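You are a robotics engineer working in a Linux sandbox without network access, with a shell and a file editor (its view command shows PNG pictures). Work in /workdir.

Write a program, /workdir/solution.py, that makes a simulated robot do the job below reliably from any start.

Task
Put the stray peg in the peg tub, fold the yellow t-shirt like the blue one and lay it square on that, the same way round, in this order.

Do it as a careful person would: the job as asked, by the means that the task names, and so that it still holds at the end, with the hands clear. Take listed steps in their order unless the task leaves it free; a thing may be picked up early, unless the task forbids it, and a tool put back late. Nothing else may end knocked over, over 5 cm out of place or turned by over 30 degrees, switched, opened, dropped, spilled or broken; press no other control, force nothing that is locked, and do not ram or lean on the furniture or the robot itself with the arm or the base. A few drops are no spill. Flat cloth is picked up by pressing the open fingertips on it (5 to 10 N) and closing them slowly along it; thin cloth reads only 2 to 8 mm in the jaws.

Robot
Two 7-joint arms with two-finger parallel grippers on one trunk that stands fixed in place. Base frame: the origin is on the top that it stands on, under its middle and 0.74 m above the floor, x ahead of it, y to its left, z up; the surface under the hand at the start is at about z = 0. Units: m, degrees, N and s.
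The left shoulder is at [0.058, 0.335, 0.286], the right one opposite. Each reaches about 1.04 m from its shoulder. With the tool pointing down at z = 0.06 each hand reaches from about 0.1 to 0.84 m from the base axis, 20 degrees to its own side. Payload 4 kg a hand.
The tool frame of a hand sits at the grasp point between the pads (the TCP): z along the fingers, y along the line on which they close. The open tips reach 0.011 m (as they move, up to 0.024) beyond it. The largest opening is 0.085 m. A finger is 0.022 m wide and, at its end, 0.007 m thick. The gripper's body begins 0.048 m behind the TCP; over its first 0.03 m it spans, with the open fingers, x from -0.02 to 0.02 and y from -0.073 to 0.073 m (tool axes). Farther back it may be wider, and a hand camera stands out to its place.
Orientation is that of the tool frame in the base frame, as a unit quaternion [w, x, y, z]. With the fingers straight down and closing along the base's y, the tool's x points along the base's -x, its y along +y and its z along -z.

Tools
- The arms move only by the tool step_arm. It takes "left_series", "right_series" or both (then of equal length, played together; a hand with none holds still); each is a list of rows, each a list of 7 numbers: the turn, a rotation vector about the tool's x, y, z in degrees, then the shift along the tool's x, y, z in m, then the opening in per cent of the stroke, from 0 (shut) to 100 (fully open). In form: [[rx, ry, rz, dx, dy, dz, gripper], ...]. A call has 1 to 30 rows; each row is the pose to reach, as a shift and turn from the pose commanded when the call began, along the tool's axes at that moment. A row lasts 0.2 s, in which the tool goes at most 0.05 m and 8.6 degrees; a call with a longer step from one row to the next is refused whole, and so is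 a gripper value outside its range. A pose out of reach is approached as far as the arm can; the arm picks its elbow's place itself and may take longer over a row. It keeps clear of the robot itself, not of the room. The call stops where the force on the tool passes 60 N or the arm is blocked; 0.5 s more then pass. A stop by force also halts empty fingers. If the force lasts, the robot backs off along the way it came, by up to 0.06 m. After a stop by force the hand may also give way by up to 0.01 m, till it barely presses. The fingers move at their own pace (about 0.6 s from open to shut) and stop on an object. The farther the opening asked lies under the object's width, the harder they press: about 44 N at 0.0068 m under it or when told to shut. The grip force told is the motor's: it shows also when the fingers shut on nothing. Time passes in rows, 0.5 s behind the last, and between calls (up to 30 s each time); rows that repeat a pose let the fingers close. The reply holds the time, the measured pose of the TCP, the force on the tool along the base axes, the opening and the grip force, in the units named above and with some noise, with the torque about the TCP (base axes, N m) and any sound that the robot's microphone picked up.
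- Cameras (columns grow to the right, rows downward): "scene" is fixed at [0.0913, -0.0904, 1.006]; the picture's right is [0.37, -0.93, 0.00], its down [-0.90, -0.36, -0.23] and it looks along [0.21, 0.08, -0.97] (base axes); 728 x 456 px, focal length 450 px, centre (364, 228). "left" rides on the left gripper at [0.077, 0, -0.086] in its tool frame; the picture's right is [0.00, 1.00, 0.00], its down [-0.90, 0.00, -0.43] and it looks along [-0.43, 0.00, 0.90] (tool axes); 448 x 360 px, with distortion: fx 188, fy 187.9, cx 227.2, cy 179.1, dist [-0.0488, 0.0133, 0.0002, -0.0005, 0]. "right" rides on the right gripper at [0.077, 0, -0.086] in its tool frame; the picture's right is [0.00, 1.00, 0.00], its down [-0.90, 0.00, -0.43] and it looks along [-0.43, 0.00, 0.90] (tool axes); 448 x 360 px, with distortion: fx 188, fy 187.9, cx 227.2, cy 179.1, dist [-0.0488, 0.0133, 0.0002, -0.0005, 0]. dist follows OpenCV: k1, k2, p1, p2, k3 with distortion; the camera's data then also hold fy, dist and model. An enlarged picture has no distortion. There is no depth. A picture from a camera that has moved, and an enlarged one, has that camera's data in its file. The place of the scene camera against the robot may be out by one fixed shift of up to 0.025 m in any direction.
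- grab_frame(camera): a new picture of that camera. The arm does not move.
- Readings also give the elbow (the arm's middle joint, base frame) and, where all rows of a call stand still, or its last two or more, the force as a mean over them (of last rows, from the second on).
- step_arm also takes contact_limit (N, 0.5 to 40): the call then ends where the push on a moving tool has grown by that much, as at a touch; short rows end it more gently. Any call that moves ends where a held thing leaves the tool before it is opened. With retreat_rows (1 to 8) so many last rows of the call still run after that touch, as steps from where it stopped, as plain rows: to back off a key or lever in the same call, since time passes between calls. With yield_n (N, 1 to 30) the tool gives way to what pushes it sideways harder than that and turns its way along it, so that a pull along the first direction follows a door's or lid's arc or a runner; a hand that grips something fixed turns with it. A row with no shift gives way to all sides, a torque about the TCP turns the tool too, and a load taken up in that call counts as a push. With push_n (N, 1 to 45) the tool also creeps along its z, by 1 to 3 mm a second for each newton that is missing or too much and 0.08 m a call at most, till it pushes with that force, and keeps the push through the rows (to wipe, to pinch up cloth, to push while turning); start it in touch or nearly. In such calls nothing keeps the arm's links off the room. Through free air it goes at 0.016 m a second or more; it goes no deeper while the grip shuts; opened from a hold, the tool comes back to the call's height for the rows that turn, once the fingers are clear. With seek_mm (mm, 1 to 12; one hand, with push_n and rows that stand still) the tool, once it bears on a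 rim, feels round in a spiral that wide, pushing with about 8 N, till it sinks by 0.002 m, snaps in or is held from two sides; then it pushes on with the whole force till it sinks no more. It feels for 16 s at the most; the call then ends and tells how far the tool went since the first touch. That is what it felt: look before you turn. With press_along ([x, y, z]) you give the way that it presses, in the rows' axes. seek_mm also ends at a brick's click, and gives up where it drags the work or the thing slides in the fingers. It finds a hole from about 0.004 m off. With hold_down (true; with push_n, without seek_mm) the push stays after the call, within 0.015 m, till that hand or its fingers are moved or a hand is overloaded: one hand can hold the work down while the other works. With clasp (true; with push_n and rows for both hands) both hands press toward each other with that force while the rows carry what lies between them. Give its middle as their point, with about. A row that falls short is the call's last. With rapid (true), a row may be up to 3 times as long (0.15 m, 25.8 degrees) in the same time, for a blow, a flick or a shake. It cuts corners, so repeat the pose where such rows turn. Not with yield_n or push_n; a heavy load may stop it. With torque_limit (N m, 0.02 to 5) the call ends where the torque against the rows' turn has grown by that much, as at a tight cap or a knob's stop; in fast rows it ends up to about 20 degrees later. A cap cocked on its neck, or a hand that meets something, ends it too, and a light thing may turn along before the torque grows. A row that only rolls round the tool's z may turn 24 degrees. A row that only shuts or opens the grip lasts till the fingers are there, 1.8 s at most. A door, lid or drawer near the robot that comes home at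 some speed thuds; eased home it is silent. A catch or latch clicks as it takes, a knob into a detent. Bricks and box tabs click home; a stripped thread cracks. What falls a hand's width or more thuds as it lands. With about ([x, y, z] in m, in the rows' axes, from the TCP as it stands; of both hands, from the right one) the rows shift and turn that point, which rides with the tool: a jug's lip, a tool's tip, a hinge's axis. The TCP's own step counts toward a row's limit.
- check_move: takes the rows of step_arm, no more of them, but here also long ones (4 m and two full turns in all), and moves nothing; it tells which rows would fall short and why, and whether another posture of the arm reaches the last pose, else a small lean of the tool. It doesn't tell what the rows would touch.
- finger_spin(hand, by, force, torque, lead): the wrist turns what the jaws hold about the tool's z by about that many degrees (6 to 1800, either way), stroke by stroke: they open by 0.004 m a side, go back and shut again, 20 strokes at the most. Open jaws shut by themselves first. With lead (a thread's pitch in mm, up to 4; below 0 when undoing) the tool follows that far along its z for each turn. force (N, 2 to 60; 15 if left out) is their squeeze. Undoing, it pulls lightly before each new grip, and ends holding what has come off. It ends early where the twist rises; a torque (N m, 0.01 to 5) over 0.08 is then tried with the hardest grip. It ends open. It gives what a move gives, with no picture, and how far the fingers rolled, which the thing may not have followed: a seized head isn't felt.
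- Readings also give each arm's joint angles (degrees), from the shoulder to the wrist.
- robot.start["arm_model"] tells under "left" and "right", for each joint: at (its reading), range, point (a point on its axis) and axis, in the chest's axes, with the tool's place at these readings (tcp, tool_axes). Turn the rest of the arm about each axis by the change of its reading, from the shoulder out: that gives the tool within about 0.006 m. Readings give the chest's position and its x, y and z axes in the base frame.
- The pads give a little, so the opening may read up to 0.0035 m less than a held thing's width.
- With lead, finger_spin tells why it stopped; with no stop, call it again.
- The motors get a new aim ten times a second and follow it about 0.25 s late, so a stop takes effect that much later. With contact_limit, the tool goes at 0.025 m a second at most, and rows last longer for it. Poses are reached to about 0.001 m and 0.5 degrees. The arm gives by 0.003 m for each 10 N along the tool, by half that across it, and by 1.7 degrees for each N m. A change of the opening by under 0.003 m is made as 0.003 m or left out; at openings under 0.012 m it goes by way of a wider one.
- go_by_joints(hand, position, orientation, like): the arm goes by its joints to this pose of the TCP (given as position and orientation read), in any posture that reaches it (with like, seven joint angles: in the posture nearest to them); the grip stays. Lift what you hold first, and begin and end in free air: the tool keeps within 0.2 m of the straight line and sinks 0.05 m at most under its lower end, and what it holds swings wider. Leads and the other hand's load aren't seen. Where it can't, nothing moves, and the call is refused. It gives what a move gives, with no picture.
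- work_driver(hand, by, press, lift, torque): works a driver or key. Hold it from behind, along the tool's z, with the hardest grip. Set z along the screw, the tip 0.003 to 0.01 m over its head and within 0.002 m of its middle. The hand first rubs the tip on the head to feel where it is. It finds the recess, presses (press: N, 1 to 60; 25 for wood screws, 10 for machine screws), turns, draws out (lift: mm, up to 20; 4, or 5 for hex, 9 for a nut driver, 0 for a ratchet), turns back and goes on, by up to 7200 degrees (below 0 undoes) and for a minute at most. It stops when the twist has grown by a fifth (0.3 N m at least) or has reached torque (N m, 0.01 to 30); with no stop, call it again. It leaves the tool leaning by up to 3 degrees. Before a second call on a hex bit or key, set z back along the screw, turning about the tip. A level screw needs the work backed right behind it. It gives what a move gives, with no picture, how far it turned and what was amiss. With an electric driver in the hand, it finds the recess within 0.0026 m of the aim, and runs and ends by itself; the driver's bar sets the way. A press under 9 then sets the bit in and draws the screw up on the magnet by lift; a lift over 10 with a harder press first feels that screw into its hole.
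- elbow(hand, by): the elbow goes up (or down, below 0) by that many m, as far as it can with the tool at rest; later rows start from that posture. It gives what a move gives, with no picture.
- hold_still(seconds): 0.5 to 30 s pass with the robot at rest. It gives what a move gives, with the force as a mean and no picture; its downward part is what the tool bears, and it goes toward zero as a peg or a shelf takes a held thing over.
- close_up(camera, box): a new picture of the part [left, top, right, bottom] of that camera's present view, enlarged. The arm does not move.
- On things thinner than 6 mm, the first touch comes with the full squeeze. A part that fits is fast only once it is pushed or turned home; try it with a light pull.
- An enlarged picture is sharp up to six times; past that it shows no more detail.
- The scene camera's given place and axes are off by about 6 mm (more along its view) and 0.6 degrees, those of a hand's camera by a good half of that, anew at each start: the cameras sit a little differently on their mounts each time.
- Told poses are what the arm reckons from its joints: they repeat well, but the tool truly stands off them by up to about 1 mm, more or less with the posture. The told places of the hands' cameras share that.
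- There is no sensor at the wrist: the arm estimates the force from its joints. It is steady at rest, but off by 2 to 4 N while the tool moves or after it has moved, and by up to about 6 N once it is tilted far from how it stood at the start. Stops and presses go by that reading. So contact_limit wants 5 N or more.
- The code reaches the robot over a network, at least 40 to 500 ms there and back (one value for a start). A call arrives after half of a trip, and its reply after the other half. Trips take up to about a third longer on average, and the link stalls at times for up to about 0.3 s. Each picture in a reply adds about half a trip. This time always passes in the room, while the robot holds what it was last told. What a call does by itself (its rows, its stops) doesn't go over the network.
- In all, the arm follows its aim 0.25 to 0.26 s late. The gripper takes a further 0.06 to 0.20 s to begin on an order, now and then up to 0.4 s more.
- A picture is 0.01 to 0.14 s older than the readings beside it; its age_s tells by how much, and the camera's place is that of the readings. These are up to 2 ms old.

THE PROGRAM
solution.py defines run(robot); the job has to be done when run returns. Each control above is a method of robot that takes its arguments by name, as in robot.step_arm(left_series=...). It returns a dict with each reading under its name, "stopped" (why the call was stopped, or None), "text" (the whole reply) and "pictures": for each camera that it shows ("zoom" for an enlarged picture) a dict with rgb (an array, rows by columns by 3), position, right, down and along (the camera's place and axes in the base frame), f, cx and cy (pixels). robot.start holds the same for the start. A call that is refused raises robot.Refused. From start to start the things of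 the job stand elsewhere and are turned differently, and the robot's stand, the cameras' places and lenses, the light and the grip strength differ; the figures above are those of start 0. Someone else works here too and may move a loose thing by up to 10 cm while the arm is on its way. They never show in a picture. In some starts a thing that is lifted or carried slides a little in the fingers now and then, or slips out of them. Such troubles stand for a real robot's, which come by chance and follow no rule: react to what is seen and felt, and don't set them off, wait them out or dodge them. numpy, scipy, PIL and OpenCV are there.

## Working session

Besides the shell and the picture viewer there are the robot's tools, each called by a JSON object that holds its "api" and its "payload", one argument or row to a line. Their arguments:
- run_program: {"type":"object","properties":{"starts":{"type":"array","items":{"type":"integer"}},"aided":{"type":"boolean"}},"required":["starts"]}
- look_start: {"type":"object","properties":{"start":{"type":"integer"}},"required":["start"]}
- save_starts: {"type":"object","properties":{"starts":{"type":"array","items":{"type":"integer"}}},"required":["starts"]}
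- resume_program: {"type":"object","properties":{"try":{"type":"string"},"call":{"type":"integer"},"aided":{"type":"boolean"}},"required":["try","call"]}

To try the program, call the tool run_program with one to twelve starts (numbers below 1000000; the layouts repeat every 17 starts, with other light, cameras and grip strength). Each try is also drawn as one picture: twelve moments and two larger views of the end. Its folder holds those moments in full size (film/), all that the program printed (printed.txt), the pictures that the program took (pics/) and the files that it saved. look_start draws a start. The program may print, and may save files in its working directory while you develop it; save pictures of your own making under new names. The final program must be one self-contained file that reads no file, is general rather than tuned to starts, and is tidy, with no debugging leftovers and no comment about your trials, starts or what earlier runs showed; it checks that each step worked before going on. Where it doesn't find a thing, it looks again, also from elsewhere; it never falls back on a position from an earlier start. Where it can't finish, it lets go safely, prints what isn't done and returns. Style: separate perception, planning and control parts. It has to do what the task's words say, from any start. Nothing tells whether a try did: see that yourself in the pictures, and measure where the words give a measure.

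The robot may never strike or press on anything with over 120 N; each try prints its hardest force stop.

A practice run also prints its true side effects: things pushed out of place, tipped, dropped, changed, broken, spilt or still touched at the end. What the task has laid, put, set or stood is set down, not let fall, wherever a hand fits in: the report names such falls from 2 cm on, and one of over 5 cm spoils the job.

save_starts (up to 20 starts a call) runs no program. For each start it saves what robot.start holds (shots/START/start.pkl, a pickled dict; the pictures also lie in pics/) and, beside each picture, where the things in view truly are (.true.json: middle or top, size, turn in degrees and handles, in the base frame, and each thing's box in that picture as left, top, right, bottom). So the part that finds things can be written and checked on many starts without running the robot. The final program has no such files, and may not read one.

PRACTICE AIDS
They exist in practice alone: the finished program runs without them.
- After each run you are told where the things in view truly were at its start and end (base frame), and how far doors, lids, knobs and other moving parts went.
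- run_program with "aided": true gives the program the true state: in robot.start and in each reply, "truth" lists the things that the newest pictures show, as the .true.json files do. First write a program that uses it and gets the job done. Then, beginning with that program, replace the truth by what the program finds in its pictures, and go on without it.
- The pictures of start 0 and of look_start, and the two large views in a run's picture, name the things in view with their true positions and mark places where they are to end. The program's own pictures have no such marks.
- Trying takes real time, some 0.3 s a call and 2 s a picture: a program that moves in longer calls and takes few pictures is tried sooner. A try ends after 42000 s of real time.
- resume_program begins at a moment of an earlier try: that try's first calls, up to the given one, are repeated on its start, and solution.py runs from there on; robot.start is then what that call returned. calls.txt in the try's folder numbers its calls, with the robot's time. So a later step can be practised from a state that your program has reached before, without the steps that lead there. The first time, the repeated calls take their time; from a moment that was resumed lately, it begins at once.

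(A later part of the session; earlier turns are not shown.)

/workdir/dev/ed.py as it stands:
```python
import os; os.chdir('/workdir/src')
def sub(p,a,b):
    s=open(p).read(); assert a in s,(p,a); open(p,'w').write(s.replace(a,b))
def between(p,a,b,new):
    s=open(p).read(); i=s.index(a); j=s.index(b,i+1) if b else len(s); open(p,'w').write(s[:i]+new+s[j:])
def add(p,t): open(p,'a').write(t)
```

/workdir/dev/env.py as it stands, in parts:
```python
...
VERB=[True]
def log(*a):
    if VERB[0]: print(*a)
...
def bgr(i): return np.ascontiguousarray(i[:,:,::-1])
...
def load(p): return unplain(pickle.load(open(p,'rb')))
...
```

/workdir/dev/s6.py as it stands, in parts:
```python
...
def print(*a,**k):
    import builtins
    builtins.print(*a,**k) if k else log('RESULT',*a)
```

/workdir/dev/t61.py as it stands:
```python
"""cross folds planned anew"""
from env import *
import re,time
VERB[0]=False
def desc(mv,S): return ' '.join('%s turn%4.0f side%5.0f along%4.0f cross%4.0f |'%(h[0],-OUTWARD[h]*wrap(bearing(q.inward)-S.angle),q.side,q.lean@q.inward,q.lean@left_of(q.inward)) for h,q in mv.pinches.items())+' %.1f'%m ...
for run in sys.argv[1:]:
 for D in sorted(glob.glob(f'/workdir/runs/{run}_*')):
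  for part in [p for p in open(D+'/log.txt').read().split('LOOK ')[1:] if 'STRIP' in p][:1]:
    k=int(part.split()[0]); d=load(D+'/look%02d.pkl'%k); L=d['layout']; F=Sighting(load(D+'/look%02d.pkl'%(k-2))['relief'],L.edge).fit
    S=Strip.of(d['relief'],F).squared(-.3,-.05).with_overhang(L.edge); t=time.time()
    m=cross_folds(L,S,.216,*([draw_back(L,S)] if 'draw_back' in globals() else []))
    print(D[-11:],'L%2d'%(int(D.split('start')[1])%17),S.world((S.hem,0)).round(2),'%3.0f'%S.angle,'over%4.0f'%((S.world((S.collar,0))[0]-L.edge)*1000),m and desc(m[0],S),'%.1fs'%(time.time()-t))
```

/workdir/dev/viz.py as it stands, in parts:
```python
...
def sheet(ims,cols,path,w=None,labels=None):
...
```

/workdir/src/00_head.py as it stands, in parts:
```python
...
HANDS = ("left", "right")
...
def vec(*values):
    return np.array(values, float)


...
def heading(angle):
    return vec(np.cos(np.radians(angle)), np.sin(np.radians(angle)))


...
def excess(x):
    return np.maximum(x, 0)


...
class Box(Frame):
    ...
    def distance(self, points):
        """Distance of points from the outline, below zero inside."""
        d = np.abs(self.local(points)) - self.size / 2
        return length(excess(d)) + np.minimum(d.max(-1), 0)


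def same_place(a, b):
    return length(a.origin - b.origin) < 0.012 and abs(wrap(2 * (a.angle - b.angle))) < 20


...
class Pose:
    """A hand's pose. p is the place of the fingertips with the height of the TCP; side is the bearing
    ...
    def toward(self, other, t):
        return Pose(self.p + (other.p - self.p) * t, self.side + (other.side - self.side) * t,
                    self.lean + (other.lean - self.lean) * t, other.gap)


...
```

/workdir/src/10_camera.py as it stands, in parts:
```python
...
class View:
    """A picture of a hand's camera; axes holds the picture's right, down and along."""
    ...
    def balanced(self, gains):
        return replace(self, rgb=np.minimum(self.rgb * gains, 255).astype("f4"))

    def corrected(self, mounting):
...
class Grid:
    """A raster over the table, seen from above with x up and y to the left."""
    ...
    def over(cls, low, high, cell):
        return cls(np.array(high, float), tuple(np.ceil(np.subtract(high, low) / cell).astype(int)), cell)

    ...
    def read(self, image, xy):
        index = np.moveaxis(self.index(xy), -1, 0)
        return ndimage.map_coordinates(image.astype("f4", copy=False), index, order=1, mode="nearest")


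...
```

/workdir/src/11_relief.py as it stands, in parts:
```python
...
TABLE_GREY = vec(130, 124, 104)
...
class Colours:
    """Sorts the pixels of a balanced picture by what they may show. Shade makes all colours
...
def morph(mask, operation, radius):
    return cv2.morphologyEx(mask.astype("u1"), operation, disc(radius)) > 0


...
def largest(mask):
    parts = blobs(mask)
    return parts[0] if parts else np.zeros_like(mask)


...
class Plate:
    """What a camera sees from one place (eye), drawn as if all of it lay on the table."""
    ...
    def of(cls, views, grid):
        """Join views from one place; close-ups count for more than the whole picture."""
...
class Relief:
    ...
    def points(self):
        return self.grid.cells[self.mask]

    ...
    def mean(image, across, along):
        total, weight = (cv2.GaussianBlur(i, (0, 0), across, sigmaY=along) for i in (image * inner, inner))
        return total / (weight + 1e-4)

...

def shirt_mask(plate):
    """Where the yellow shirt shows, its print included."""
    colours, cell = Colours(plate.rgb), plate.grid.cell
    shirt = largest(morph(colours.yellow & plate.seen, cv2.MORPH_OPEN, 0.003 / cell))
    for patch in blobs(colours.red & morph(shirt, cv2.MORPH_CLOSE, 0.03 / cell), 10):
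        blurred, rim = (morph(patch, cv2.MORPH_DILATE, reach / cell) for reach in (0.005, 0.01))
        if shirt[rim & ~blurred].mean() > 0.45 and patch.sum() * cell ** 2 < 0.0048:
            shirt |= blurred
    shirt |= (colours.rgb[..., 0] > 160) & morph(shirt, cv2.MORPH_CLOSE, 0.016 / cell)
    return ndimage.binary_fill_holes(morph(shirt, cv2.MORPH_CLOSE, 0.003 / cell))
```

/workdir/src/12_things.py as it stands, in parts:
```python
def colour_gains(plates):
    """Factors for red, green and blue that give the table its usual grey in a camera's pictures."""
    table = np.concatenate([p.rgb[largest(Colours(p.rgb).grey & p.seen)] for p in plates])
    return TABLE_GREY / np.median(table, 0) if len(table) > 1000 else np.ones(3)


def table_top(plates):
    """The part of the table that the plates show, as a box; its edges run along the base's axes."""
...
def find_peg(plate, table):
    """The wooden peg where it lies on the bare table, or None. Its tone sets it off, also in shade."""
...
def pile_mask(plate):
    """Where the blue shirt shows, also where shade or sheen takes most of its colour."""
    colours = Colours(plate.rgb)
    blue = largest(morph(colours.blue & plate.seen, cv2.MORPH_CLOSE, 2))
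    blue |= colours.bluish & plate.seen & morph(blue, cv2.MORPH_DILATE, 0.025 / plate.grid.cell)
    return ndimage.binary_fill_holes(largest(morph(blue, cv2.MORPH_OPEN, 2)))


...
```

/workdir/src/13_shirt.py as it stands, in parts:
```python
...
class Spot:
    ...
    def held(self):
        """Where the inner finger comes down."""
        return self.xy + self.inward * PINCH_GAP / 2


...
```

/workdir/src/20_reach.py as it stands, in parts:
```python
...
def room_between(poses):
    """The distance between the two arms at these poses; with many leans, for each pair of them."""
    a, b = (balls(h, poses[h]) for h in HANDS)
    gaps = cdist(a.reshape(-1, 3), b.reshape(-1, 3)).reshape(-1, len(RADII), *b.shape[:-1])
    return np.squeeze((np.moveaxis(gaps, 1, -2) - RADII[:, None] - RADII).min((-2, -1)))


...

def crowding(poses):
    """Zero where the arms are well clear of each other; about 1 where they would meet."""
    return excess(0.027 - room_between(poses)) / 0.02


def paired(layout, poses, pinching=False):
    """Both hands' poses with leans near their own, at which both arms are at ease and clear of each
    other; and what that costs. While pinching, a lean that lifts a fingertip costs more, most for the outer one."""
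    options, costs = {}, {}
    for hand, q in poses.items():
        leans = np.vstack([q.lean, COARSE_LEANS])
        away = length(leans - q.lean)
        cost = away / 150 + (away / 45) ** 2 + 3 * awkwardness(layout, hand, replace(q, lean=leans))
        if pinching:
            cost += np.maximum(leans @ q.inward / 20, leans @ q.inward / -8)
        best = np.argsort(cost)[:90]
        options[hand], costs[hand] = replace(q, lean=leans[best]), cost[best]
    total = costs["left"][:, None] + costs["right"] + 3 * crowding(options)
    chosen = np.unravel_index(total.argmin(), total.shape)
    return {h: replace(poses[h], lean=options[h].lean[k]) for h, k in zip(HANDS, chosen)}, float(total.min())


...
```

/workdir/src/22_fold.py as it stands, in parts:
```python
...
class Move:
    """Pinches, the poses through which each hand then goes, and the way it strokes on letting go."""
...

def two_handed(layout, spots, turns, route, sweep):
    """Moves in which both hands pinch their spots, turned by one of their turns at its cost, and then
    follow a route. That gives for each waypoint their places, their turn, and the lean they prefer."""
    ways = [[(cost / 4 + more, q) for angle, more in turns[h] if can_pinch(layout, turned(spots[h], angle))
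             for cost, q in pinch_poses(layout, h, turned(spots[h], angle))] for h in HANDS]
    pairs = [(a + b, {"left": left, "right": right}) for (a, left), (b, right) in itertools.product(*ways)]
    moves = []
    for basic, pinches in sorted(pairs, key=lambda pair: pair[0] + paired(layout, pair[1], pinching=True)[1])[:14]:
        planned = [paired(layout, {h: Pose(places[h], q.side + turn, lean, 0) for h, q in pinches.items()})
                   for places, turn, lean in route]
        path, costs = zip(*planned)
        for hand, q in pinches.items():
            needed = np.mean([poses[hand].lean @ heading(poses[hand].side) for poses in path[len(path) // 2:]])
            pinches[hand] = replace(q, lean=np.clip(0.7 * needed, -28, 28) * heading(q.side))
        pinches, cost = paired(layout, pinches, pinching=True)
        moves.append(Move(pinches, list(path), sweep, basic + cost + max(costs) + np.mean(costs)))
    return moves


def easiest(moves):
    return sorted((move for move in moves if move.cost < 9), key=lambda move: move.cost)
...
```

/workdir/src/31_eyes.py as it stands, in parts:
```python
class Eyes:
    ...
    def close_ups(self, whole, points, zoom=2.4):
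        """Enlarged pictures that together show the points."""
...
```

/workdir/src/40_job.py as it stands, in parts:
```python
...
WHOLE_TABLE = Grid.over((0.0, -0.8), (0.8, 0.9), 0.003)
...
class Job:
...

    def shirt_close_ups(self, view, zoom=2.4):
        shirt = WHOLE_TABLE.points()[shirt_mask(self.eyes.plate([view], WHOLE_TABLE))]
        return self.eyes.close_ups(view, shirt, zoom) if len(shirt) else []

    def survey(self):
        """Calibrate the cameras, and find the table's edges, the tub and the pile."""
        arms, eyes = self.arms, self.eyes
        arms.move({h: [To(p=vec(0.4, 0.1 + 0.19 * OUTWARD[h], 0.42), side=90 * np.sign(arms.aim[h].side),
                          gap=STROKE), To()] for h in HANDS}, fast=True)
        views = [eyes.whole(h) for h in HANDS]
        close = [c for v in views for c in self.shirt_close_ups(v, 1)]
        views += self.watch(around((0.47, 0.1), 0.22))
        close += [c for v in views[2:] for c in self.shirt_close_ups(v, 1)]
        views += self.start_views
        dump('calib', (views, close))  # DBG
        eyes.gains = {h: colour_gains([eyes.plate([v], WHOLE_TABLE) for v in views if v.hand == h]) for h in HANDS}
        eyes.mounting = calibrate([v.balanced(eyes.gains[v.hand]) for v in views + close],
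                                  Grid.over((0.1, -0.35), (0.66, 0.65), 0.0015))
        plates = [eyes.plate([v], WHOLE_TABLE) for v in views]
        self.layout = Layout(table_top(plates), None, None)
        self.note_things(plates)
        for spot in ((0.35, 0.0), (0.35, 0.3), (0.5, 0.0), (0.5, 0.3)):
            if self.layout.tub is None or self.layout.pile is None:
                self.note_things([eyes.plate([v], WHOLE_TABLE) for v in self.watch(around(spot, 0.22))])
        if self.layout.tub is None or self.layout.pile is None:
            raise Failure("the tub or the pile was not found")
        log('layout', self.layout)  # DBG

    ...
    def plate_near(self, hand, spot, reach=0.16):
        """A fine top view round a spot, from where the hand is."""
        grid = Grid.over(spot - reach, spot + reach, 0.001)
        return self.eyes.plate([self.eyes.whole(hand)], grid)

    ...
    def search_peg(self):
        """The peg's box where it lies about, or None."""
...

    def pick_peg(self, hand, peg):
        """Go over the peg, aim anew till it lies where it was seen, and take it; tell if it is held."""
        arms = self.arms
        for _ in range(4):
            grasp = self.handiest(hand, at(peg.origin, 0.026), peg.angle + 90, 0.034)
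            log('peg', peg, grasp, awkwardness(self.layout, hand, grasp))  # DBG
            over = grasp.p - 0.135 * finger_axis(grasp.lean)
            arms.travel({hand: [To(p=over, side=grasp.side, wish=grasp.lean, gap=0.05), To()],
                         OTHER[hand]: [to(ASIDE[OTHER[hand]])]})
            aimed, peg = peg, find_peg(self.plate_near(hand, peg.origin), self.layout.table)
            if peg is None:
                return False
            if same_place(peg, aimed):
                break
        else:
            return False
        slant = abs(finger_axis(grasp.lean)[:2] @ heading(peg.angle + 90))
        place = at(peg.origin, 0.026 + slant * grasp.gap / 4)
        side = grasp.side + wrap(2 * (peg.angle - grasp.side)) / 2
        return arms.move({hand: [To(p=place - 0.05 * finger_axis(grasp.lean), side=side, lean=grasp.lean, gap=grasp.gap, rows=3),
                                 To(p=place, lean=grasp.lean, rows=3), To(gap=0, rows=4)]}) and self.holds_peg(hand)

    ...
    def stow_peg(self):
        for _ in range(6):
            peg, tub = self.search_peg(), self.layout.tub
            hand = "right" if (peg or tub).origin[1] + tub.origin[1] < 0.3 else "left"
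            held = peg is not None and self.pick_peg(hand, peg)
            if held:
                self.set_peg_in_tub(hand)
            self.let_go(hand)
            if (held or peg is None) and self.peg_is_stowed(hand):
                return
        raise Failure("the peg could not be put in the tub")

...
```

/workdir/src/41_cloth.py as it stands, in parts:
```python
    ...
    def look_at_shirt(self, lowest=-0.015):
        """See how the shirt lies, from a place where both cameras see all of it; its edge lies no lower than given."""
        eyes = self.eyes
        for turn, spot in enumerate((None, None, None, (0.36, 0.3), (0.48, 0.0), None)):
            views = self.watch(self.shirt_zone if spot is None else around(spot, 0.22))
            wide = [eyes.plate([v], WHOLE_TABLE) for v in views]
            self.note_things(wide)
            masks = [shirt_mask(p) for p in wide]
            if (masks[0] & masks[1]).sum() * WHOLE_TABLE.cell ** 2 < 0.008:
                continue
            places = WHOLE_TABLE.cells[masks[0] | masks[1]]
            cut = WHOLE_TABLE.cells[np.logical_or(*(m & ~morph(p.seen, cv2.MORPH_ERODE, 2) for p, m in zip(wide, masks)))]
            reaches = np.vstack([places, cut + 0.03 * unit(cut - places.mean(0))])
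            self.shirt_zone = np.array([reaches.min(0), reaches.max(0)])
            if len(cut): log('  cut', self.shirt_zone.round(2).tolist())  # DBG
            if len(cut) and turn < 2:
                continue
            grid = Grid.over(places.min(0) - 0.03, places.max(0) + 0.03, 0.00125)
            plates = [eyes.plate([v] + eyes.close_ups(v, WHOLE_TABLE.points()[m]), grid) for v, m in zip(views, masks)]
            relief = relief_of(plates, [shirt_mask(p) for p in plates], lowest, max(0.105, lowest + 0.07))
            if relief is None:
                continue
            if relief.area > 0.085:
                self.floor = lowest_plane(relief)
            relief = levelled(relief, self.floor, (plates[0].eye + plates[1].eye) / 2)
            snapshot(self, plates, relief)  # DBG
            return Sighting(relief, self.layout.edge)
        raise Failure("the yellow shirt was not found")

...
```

View /workdir/pics/a.png

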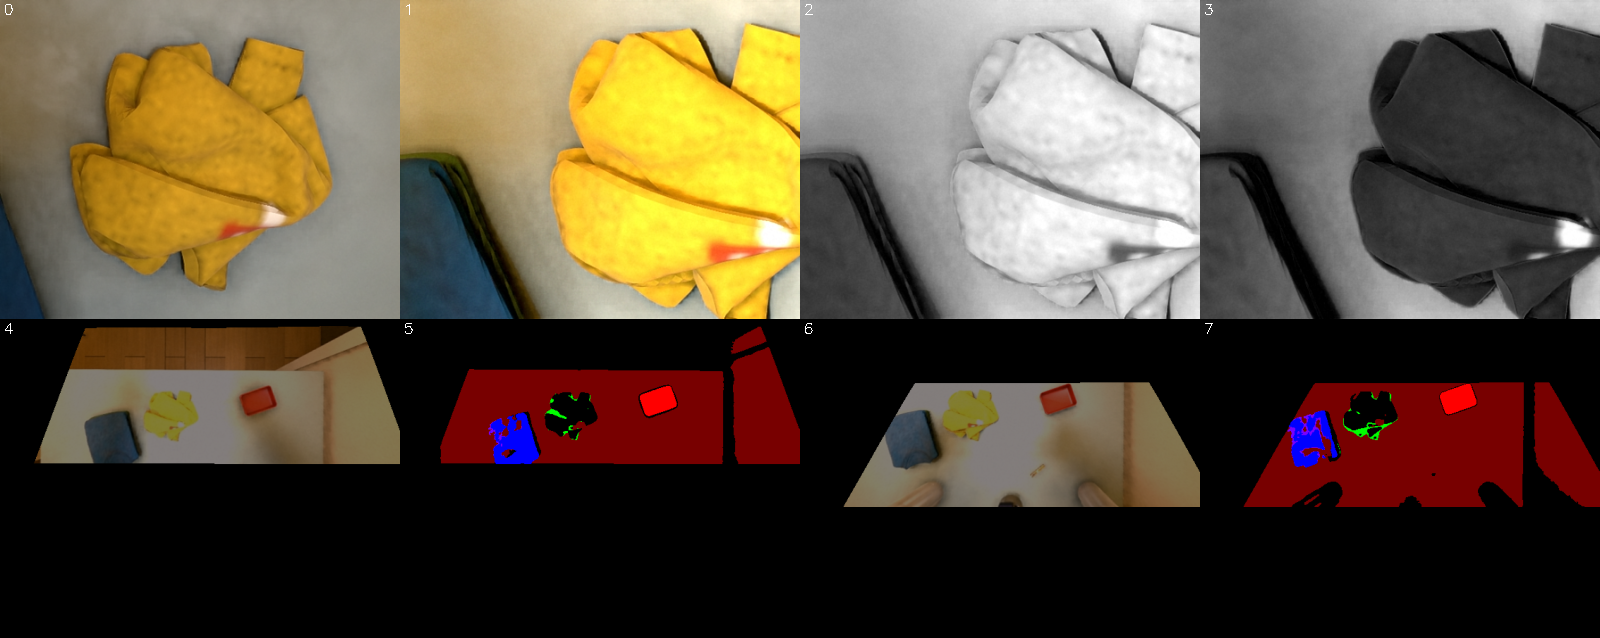

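```bash
cd /workdir/dev && cat > /tmp/p.py <<'E'
from ed import *
sub('10_camera.py','''        return replace(self, rgb=np.minimum(self.rgb * gains, 255).astype("f4"))
''','''        """The view with its colours set right, and with the red that overexposure cuts off made up."""
        r, g, b = np.moveaxis(self.rgb * gains, -1, 0)
        r = np.maximum(r, (self.rgb[..., 0] > 245) * g * (g / (b + 4)) ** 0.16)
        return replace(self, rgb=np.minimum(np.dstack([r, g, b]), 255).astype("f4"))
''')
sub('12_things.py','''    return TABLE_GREY / np.median(table, 0) if''','''    table = table[table.min(1) < 240]
    return TABLE_GREY / np.median(table, 0) if''')
sub('11_relief.py','''def shirt_mask(plate):
    """Where the yellow shirt shows, its print included."""
    colours, cell = Colours(plate.rgb), plate.grid.cell
    shirt = largest(morph(colours.yellow & plate.seen, cv2.MORPH_OPEN, 0.003 / cell))
''','''def shirt_mask(plate, table):
    """Where the yellow shirt shows, its print included: it is the largest yellow thing on the table."""
    colours, cell = Colours(plate.rgb), plate.grid.cell
    yellow = morph(colours.yellow & plate.seen, cv2.MORPH_OPEN, 0.003 / cell)
    beyond = table.distance(plate.grid.cells)
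    shirt = ndimage.binary_propagation(largest(yellow & (beyond < 0)), mask=yellow & (beyond < 0.15))
''')
sub('40_job.py','''    def shirt_close_ups(self, view, zoom=2.4):
        shirt = WHOLE_TABLE.points()[shirt_mask(self.eyes.plate([view], WHOLE_TABLE))]
        return self.eyes.close_ups(view, shirt, zoom) if len(shirt) else []
''','''    def shirt_close_ups(self, view):
        plate = self.eyes.plate([view], WHOLE_TABLE)
        shirt = WHOLE_TABLE.points()[shirt_mask(plate, table_top([plate]))]
        return self.eyes.close_ups(view, shirt, 1) if len(shirt) else []
''')
sub('40_job.py','self.shirt_close_ups(v, 1)','self.shirt_close_ups(v)')
sub('41_cloth.py','''        eyes = self.eyes
        for turn''','''        eyes, table = self.eyes, self.layout.table
        for turn''')
sub('41_cloth.py','shirt_mask(p) for','shirt_mask(p, table) for')
E
PYTHONPATH=.:$PYTHONPATH python3 /tmp/p.py; cat > t65.py <<'E'
from env import *
def view(f,h):
    j=json.load(open(f[:-4]+'.json')); j['rgb']=cv2.imread(f)[...,::-1].copy(); return View.of(h,j)
d='/workdir/runs/046_start121'
views,close=load(d+'/calib.pkl')
gains={h: colour_gains([Plate.of([v.balanced(np.ones(3))], WHOLE_TABLE) for v in views if v.hand == h]) for h in HANDS}
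print(gains)
ims=[]
for f,h in (('013_right','right'),('020_right','right')):
    p=Plate.of([view(d+'/pics/%s.png'%f,h).balanced(gains[h])],WHOLE_TABLE)
    c=Colours(p.rgb); T=table_top([p]); print(T)
    ims+=[bgr(p.rgb.astype('u1')),np.dstack([pile_mask(p)*255,shirt_mask(p,T)*255,c.grey*120+c.red*255]).astype('u1')]
p=Plate.of([view(d+'/pics/027_right.png','right').balanced(gains['right'])],Grid.over(vec(.155,-.114)-.16,vec(.155,-.114)+.16,.001))
print(find_peg(p,T)); c=Colours(p.rgb)
ims+=[bgr(p.rgb.astype('u1')),np.dstack([np.clip(128+600*(c.warm-.2*c.deep),0,255)]*3).astype('u1')]
sheet(ims,2,'/workdir/pics/a.png')
E
python3 t65.py
```

```text
{'left': array([0.828, 0.84 , 0.81 ]), 'right': array([0.512, 0.527, 0.566])}
Box(origin=array([0.242, 0.121]), angle=0.0, size=array([0.684, 1.191]), top=0.0)
Box(origin=array([0.214, 0.081]), angle=0.0, size=array([0.627, 1.116]), top=0.0)
None
```

View /workdir/pics/a.png

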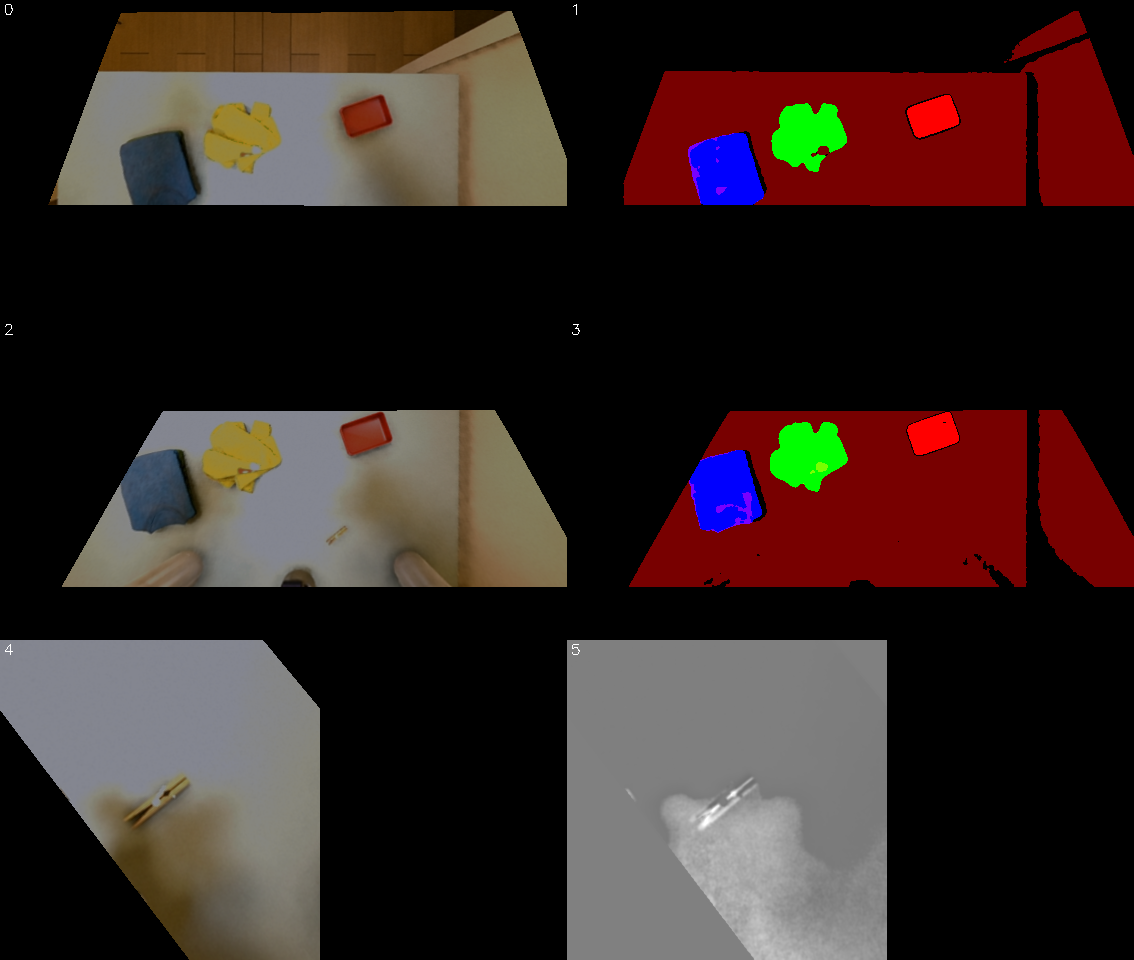

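```bash
cd /workdir/dev && python3 t61.py 046 > /tmp/before.txt; cat > /tmp/p.py <<'E'
from ed import *
sub('40_job.py','''    def pick_peg(self, hand, peg):
        """Go over the peg, aim anew till it lies where it was seen, and take it; tell if it is held."""
''','''    def pick_peg(self, hand, peg, confirmed):
        """Go over the peg, aim anew till it lies where it was seen, and take it; tell if it is held.
        A place that is confirmed from above is kept to even if the peg cannot be made out from close by."""
''')
sub('40_job.py','''            aimed, peg = peg, find_peg(self.plate_near(hand, peg.origin), self.layout.table)
            if peg is None:
                return False
            if same_place(peg, aimed):
''','''            found = find_peg(self.plate_near(hand, peg.origin), self.layout.table)
            if found is None and not confirmed:
                return False
            aimed, peg = peg, found or peg
            if same_place(peg, aimed):
''')
sub('40_job.py','''        for _ in range(6):
            peg, tub = self.search_peg(), self.layout.tub
''','''        peg = None
        for _ in range(6):
            before, peg, tub = peg, self.search_peg(), self.layout.tub
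''')
sub('40_job.py','self.pick_peg(hand, peg)','self.pick_peg(hand, peg, before is not None and same_place(peg, before))')
E
PYTHONPATH=.:$PYTHONPATH python3 /tmp/p.py; cat /tmp/before.txt; cat > t66.py <<'E'
"""least modelled room along the planned moves, against what the robot said"""
from env import *
import re
VERB[0]=False
rows=[]
for run in sys.argv[1:]:
 for D in sorted(glob.glob(f'/workdir/runs/{run}_*')):
  for part in open(D+'/log.txt').read().split('LOOK ')[1:]:
    if 'PLAN move' not in part: continue
    k=int(part.split()[0]); m=load(D+'/hold%02d.pkl'%k)
    seq=[{h:Pose(q.p,q.side,q.lean,0) for h,q in m.pinches.items()},{h:Pose(q.end,q.side,q.lean,0) for h,q in m.pinches.items()}]+m.path
    r=[min(float(room_between({h:a[h].toward(b[h],t) for h in HANDS})) for t in np.linspace(0,1,7)) for a,b in zip(seq,seq[1:])]
    rows.append((min(r),D[-12:],k,'STRIP' in part,'PACKET' in part,'meet' in part,np.round(np.array(r)*1000).astype(int).tolist()))
rows.sort()
for r in rows[:22]+[r for r in rows[22:] if r[5]]: print('%.3f'%r[0],*r[1:])
print(len(rows))
E
python3 t66.py 044 045 046
```

```text
46_start120 L 1 [0.18 0.06]   9 over  27 l turn  25 side -106 along   1 cross  19 | r turn  25 side  -56 along  -1 cross  30 | 1.6 5.0s
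46_start123 L 4 [0.18 0.05]  22 over   7 l turn  25 side  -93 along  -1 cross  12 | r turn  25 side  -43 along   1 cross  17 | 1.1 4.9s
46_start126 L 7 [0.1  0.04]  24 over  15 l turn  50 side   64 along -11 cross   8 | r turn  25 side  -41 along   2 cross  25 | 3.2 4.9s
46_start127 L 8 [0.26 0.08]  -5 over  66 l turn  25 side   60 along  -1 cross -22 | r turn  25 side  -70 along  -0 cross   0 | 1.1 5.2s
46_start130 L11 [0.19 0.17]  -1 over  88 l turn  -0 side   89 along  -6 cross  24 | r turn  25 side  -66 along   1 cross  32 | 3.3 5.2s
46_start132 L13 [0.19 0.03]   1 over   3 l turn  25 side   66 along   1 cross  13 | r turn  50 side  -39 along  -3 cross  13 | 1.6 4.9s
46_start143 L 7 [0.11 0.05]  22 over  29 l turn  -0 side  -68 along  -1 cross  13 | r turn  25 side  -43 along   1 cross  25 | 2.0 5.2s
46_start147 L11 [0.18 0.15]   1 over  81 l turn  25 side   66 along  -1 cross  32 | r turn  25 side  -64 along  -0 cross  27 | 2.7 5.5s
46_start148 L12 [0.15 0.04] -19 over -72 l turn  50 side   21 along  -1 cross -19 | r turn  25 side   96 along  -1 cross  -6 | 1.9 5.1s
46_start164 L11 [0.17 0.13]   2 over  73 l turn  25 side   67 along  -6 cross  30 | r turn  25 side  -63 along   0 cross  27 | 3.2 5.5s
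-0.018 046_start147 13 True False True [24, -18, 31, 30, 40, 40, 40]
-0.014 046_start147 26 True False True [14, -14, 27, 34, 44, 44, 44]
-0.013 046_start164 15 True False True [16, -13, 27, 26, 45, 45, 45]
-0.011 046_start164 8 True False True [19, -11, 35, 35, 46, 46, 46]
0.002 046_start130 19 True False False [34, 2, 27, 40, 45, 45, 45]
0.016 /045_start92 9 True False False [16, 16, 29, 26, 27, 27]
0.016 /044_start85 7 True False False [16, 16, 30, 28, 27, 27]
0.017 046_start143 7 True False False [17, 17, 26, 27, 27, 27]
0.018 046_start132 11 True False False [18, 18, 27, 27, 36, 36]
0.018 /045_start89 16 True False False [18, 18, 27, 27, 32, 32]
0.019 046_start164 26 True False False [45, 19, 28, 30, 53, 53, 27]
0.019 045_start114 25 True False False [19, 19, 27, 27, 27, 28]
0.019 /044_start83 8 True False False [19, 19, 28, 26, 33, 33]
0.019 /044_start87 9 True False False [21, 19, 31, 30, 29, 29]
0.019 /045_start89 6 True False False [19, 19, 27, 30, 29, 29]
0.019 /045_start89 25 True False False [19, 19, 30, 30, 30, 30]
0.022 /044_start85 8 False True False [33, 27, 27, 27, 25, 26, 22, 22, 37, 47]
0.022 /045_start93 7 True False False [36, 22, 28, 28, 29, 29]
0.023 /045_start90 20 True False False [25, 23, 34, 34, 34, 35]
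0.023 /044_start88 7 True False False [23, 23, 28, 29, 27, 27]
0.023 /045_start96 21 True False False [27, 23, 34, 34, 34, 34]
0.023 /045_start90 7 True False False [23, 23, 30, 30, 30, 30]
0.028 /044_start92 6 False False True [77, 87, 95, 85, 42, 28]
0.030 /045_start92 8 False False True [87, 97, 105, 95, 54, 30]
0.032 /044_start84 8 False False True [32, 42, 42, 65, 81, 93]
0.033 /044_start82 7 False False True [90, 97, 99, 81, 61, 33]
0.035 /045_start92 7 False False True [76, 35, 35, 55, 79, 97]
0.036 /044_start87 7 False False True [36, 43, 43, 55, 72, 85]
0.037 /045_start89 24 False False True [56, 65, 68, 60, 44, 37]
0.039 /045_start90 18 False False True [39, 51, 51, 63, 79, 92]
0.041 046_start143 15 False False True [64, 74, 82, 82, 41, 41]
0.046 046_start143 6 False False True [82, 92, 98, 83, 66, 46]
0.049 046_start147 12 False False True [96, 98, 89, 71, 55, 49]
0.063 046_start147 25 False False True [103, 103, 99, 84, 70, 63]
0.069 046_start130 18 False False True [94, 95, 100, 87, 76, 69]
0.071 046_start164 25 False False True [84, 85, 99, 90, 79, 71]
0.089 046_start127 5 False False True [89, 95, 99, 108, 119, 131]
0.097 /045_start96 6 False False True [131, 141, 152, 151, 120, 97]
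176
```

```bash
cd /workdir/dev && grep -h ">>.*meet" ../runs/04[456]*/log.txt | wc -l; cat > /tmp/p.py <<'E'
from ed import *
sub('20_reach.py','''def crowding(poses):
    """Zero where the arms are well clear of each other; about 1 where they would meet."""
    return excess(0.027 - room_between(poses)) / 0.02


def paired(layout, poses, pinching=False):
    """Both hands' poses with leans near their own, at which both arms are at ease and clear of each
    other; and what that costs. While pinching, a lean that lifts a fingertip costs more, most for the outer one."""
''','''def crowding(poses, before=None):
    """Zero where the arms are well clear of each other, also on their way from the poses before;
    about 1 where they would meet."""
    way = [{h: before[h].toward(poses[h], t) for h in HANDS} for t in (0.25, 0.5, 0.75) if before]
    return excess(0.027 - np.min([room_between(q) for q in way + [poses]], 0)) / 0.02


def paired(layout, poses, before=None, pinching=False):
    """Both hands' poses with leans near their own, at which both arms are at ease and clear of each
    other; and what that costs. While pinching, a lean that lifts a fingertip costs more, most for
    the outer one."""
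''')
sub('20_reach.py','3 * crowding(options)','3 * crowding(options, before)')
between('22_fold.py','''        planned = [paired(''','''    return moves


def easiest''','''        wishes = [{h: Pose(places[h], q.side + turn, lean, 0) for h, q in pinches.items()} for places, turn, lean in route]
        pinches, path, cost = leaned(layout, pinches, wishes)
        moves.append(Move(pinches, path, sweep, basic + cost))
''')
sub('22_fold.py','''def two_handed(''','''def leaned(layout, pinches, wishes):
    """The pinches and the poses that follow them, with leans that suit both arms all the way; and their cost."""
    planned = [paired(layout, wish) for wish in wishes]
    needed = {h: np.mean([poses[h].lean @ heading(poses[h].side) for poses, _ in planned[len(planned) // 2:]])
              for h in HANDS}
    pinches = {h: replace(q, lean=np.clip(0.7 * needed[h], -28, 28) * heading(q.side)) for h, q in pinches.items()}
    pinches, pinch_cost = paired(layout, pinches, pinching=True)
    path, costs = [{h: replace(q, p=q.end) for h, q in pinches.items()}], []
    for wish, (poses, cost) in zip(wishes, planned):
        if crowding(poses, path[-1]) > 0.4:
            poses, cost = paired(layout, wish, path[-1])
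        path.append(poses)
        costs.append(cost)
    return pinches, path[1:], pinch_cost + max(costs) + np.mean(costs)


def two_handed(''')
E
PYTHONPATH=.:$PYTHONPATH python3 /tmp/p.py; grep -n "paired(" ../src/*.py | cut -c1-150
sed -i "s/^def desc(mv,S): return /def rooms(m):\n    seq=[{h:Pose(q.end,q.side,q.lean,0) for h,q in m.pinches.items()}]+m.path\n    return [int(1000*min(float(room_between({h:a[h].toward(b[h],t) for h in HANDS})) for t in np.linspace(0,1,7))) for a,b in zip(seq,seq[1:])]\ndef desc(mv,S): return str(rooms(mv))+/" t61.py; python3 t61.py 046
```

```text
18
../src/20_reach.py:72:def paired(layout, poses, before=None, pinching=False):
../src/22_fold.py:35:    planned = [paired(layout, wish) for wish in wishes]
../src/22_fold.py:39:    pinches, pinch_cost = paired(layout, pinches, pinching=True)
../src/22_fold.py:43:            poses, cost = paired(layout, wish, path[-1])
../src/22_fold.py:56:    for basic, pinches in sorted(pairs, key=lambda pair: pair[0] + paired(layout, pair[1], pinching=True)[1])[:14]:
46_start120 L 1 [0.18 0.06]   9 over  27 [26, 27, 26, 27, 27]l turn  25 side -106 along   1 cross  19 | r turn  25 side  -56 along  -1 cross  30 | 1.6 5.8s
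46_start123 L 4 [0.18 0.05]  22 over   7 [23, 28, 26, 26, 29]l turn  25 side  -93 along  -1 cross  12 | r turn  25 side  -43 along   1 cross  17 | 1.1 6.1s
46_start126 L 7 [0.1  0.04]  24 over  15 [36, 35, 34, 34, 34]l turn  50 side   64 along -11 cross   8 | r turn  25 side  -41 along   2 cross  25 | 3.2 6.8s
46_start127 L 8 [0.26 0.08]  -5 over  66 [38, 38, 44, 44, 27, 27]l turn  25 side   60 along  -1 cross -22 | r turn  25 side  -70 along  -0 cross   0 | 1.1 5.9s
46_start130 L11 [0.19 0.17]  -1 over  88 [28, 27, 26, 51, 51, 51]l turn  -0 side   89 along  -6 cross  24 | r turn  25 side  -66 along   1 cross  32 | 3.3 6.8s
46_start132 L13 [0.19 0.03]   1 over   3 [17, 27, 27, 36, 36]l turn  25 side   66 along   1 cross  13 | r turn  50 side  -39 along  -3 cross  13 | 1.6 5.8s
46_start143 L 7 [0.11 0.05]  22 over  29 [17, 26, 27, 27, 26]l turn  -0 side  -68 along  -1 cross  13 | r turn  25 side  -43 along   1 cross  25 | 2.0 6.0s
46_start147 L11 [0.18 0.15]   1 over  81 [23, 30, 29, 40, 40, 40]l turn  25 side   66 along  -1 cross  32 | r turn  25 side  -64 along  -0 cross  27 | 3.4 6.3s
46_start148 L12 [0.15 0.04] -19 over -72 [28, 28, 30, 30, 30]l turn  50 side   21 along  -1 cross -19 | r turn  25 side   96 along  -1 cross  -6 | 1.9 6.4s
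46_start164 L11 [0.17 0.13]   2 over  73 [27, 27, 28, 28, 28, 29]l turn  50 side   42 along  -6 cross -34 | r turn  25 side  117 along   0 cross   0 | 3.4 6.4s
```

```bash
cd /workdir/runs && grep -B1 -h ">>.*meet" 04[456]*/log.txt | cut -c1-330 | sed 's/hand out of reach, approached as far as the arm can//; s/ F\[[^]]*\]//g; s/ d\[[^]]*\]//g' | grep -v '^--' | head -40
```

```text
  [260.9 1521s] | l [0.199 0.085 0.125] s-164 l[0. 6.] g21.3 e0.16 | r [0.481 0.219 0.169] s16 l[2. 2.] g21.3 e-0.03 
    >> ['left : row 1 (row 1: the arm would meet the other arm; short by 0.045 m and 0.0 degrees)'] [[106.7, 24.4, 56.8, 127.8, -23.2, 45.5, 129.7], [56.3, 59.2, 14.0, 35.3, -12.0, 83.5, -32.2]]
  [231.9 1440s] | l [0.162 0.04  0.142] s25 l[-6.  6.] g20.8 e0.16 | r [0.36  0.207 0.17 ] s25 l[-6. -0.] g21.3 e-0.06 
    >> ['left : row 1 (row 1: the arm would meet the other arm; short by 0.047 m and 0.0 degrees)'] [[102.0, 24.1, 46.5, 119.5, -23.5, 54.5, -66.2], [57.2, 51.1, -1.9, 52.3, -3.6, 79.9, -33.0]]
  [332.2 2042s] | l [0.136 0.197 0.122] s70 l[-6. 24.] g20.8 e0.20 | r [ 0.198 -0.018  0.134] s27 l[ 0. -0.] g27.2 e-0.21 
    >> ['left : row 1 (row 1: the arm would meet the other arm; short by 0.016 m and 0.0 degrees)'] [[67.0, 20.0, -0.7, 132.5, 4.7, 52.3, -141.5], [60.2, 19.6, -7.3, 120.3, 3.9, 40.3, -42.9]]
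  [642.0 4222s] | l [0.191 0.07  0.14 ] s24 l[6. 6.] g20.8 e0.15 | r [0.438 0.235 0.169] s24 l[-0. -0.] g20.8 e-0.02 
    >> ['left : row 1 (row 1: the arm would meet the other arm; short by 0.032 m and 0.0 degrees)'] [[124.3, 28.7, 72.5, 127.3, -26.1, 48.0, -59.3], [59.3, 60.8, 13.2, 31.6, -11.5, 88.7, -28.5]]
  [265.9 2619s] | l [0.177 0.055 0.152] s21 l[-6.  6.] g20.8 e0.12 | r [0.375 0.201 0.17 ] s21 l[0. 0.] g20.8 e-0.06 
    >> ['left : row 1 (row 1: the arm would meet the other arm; short by 0.03 m and 0.0 degrees)'] [[114.7, 32.3, 73.1, 120.4, -34.4, 63.8, -43.6], [60.1, 48.3, 2.2, 57.6, -1.7, 74.0, -37.3]]
  [44.7 77s] | r [0.361 0.036 0.318] s25 l[ 6. -0.] g45.1 e-0.21 
    >> ['right : row 3 (row 3: the arm would meet the other arm; short by 0.078 m and 10.0 degrees)'] [[56.7, 20.1, 4.6, 80.0, 2.9, 76.6, -27.5]]
  [242.2 1608s] | l [0.195 0.047 0.165] s22 l[-0.  6.] g21.2 e0.11 | r [0.379 0.189 0.169] s22 l[0. 0.] g20.9 e-0.06 
    >> ['left : row 1 (row 1: the arm would meet the other arm; short by 0.008 m and 0.0 degrees)'] [[121.7, 35.3, 81.5, 119.3, -34.5, 63.9, -44.9], [60.6, 47.0, 5.0, 60.3, -3.8, 72.7, -33.6]]
  [349.1 2307s] | l [0.15  0.214 0.111] s12 l[-8. 16.] g3.6 e0.29 | r [0.189 0.035 0.086] s24 l[0. 0.] g1.6 e-0.14 
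    >> ['left : row 23 (row 23: the arm would meet the other arm; short by 0.027 m and 3.0 degrees)'] [[16.2, 24.9, -51.5, 137.8, 24.3, 47.7, -99.4], [71.6, 29.3, 1.7, 115.7, -1.4, 35.1, -44.6]]
  [357.8 2392s] | l [0.153 0.214 0.121] s11 l[-7. 15.] g3.6 e0.28 | r [0.197 0.04  0.113] s25 l[ 0. -0.] g1.6 e-0.15 
    >> ['left : row 29 (row 29: the arm would meet the other arm; short by 0.008 m and 1.0 degrees)'] [[25.4, 16.9, -36.7, 138.1, 14.7, 46.2, -85.2], [70.4, 26.8, 1.3, 112.6, -0.9, 40.6, -43.9]]
  [365.9 2465s] | l [0.153 0.214 0.12 ] s11 l[-8. 15.] g3.6 e0.29 | r [0.197 0.04  0.113] s25 l[-0.  0.] g1.6 e-0.15 
    >> ['left : row 29 (row 29: the arm would meet the other arm; short by 0.007 m and 1.0 degrees)'] [[21.4, 18.8, -41.3, 137.7, 16.6, 46.6, -87.7], [71.2, 26.8, 2.7, 112.7, -2.2, 40.6, -42.6]]
  [369.5 2498s] | l [0.153 0.213 0.071] s11 l[-10.  18.] g3.6 e0.28 
    >> ['left : row 1 (row 1: the arm would meet the other arm; short by 0.017 m and 1.0 degrees)'] [[11.0, 46.1, -65.3, 137.8, 45.8, 54.3, -125.5]]
  [373.9 2536s] | r [0.198 0.039 0.068] s25 l[-0.  0.] g1.6 e-0.13 
    >> ['right : row 1 (row 1: the arm would meet the other arm; short by 0.014 m and 0.0 degrees)'] [[65.8, 32.4, -4.6, 114.9, 4.2, 32.9, -48.7]]
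  [376.7 2559s] | l [0.153 0.214 0.072] s11 l[-10.  18.] g28.4 e0.28 
    >> ['left : row 1 (row 1: the arm would meet the other arm; short by 0.109 m and 0.0 degrees)'] [[11.1, 46.2, -65.2, 137.5, 45.5, 54.7, -125.3]]
  [580.8 3291s] | l [0.181 0.032 0.156] s26 l[-6. -0.] g20.9 e0.15 | r [0.351 0.195 0.17 ] s26 l[-6.  0.] g20.9 e-0.07 
    >> ['left : row 1 (row 1: the arm would meet the other arm; short by 0.023 m and 0.0 degrees)'] [[110.5, 25.7, 65.4, 121.3, -33.7, 56.9, -51.4], [57.5, 48.4, -1.2, 57.8, -4.3, 76.8, -31.1]]
  [438.2 2717s] | l [0.171 0.209 0.03 ] s66 l[-6. 20.] g2.9 e0.12 | r [0.182 0.094 0.03 ] s-64 l[-11.  15.] g2.5 e-0.09 
    >> ['right : row 3 (row 3: the arm would meet the other arm; short by 0.007 m and 4.0 degrees)'] [[61.2, 34.6, 4.5, 139.2, 7.1, 26.3, -130.3], [64.8, 38.9, 4.7, 118.5, -54.8, 24.3, -74.1]]
  [837.1 4442s] | l [0.157 0.197 0.031] s67 l[-11.  20.] g3.2 e0.13 | r [0.171 0.076 0.03 ] s-64 l[-12.  16.] g4.4 e-0.11 
    >> ['right : row 3 (row 3: the arm would meet the other arm; short by 0.013 m and 5.0 degrees)'] [[55.0, 35.8, -1.9, 135.8, 4.6, 31.1, -127.7], [57.7, 38.3, -3.5, 122.1, -54.5, 20.1, -72.3]]
  [238.3 1719s] | l [0.159 0.196 0.031] s66 l[-13.  17.] g2.8 e0.14 | r [0.175 0.073 0.029] s-64 l[-12.  14.] g2.8 e-0.11 
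    >> ['right : row 4 (row 4: the arm would meet the other arm; short by 0.01 m and 5.0 degrees)'] [[51.4, 35.3, -2.0, 136.5, 2.1, 29.7, -121.1], [61.1, 38.2, 0.7, 120.8, -51.2, 22.6, -76.3]]
  [439.7 2659s] | l [0.156 0.196 0.031] s65 l[-11.  19.] g2.4 e0.13 | r [0.169 0.074 0.029] s-65 l[-12.  15.] g3.2 e-0.11 
    >> ['right : row 3 (row 3: the arm would meet the other arm; short by 0.012 m and 5.0 degrees)'] [[54.9, 35.7, -1.9, 136.0, 4.2, 30.9, -125.9], [58.8, 38.2, -2.5, 122.0, -53.3, 20.7, -75.0]]
```

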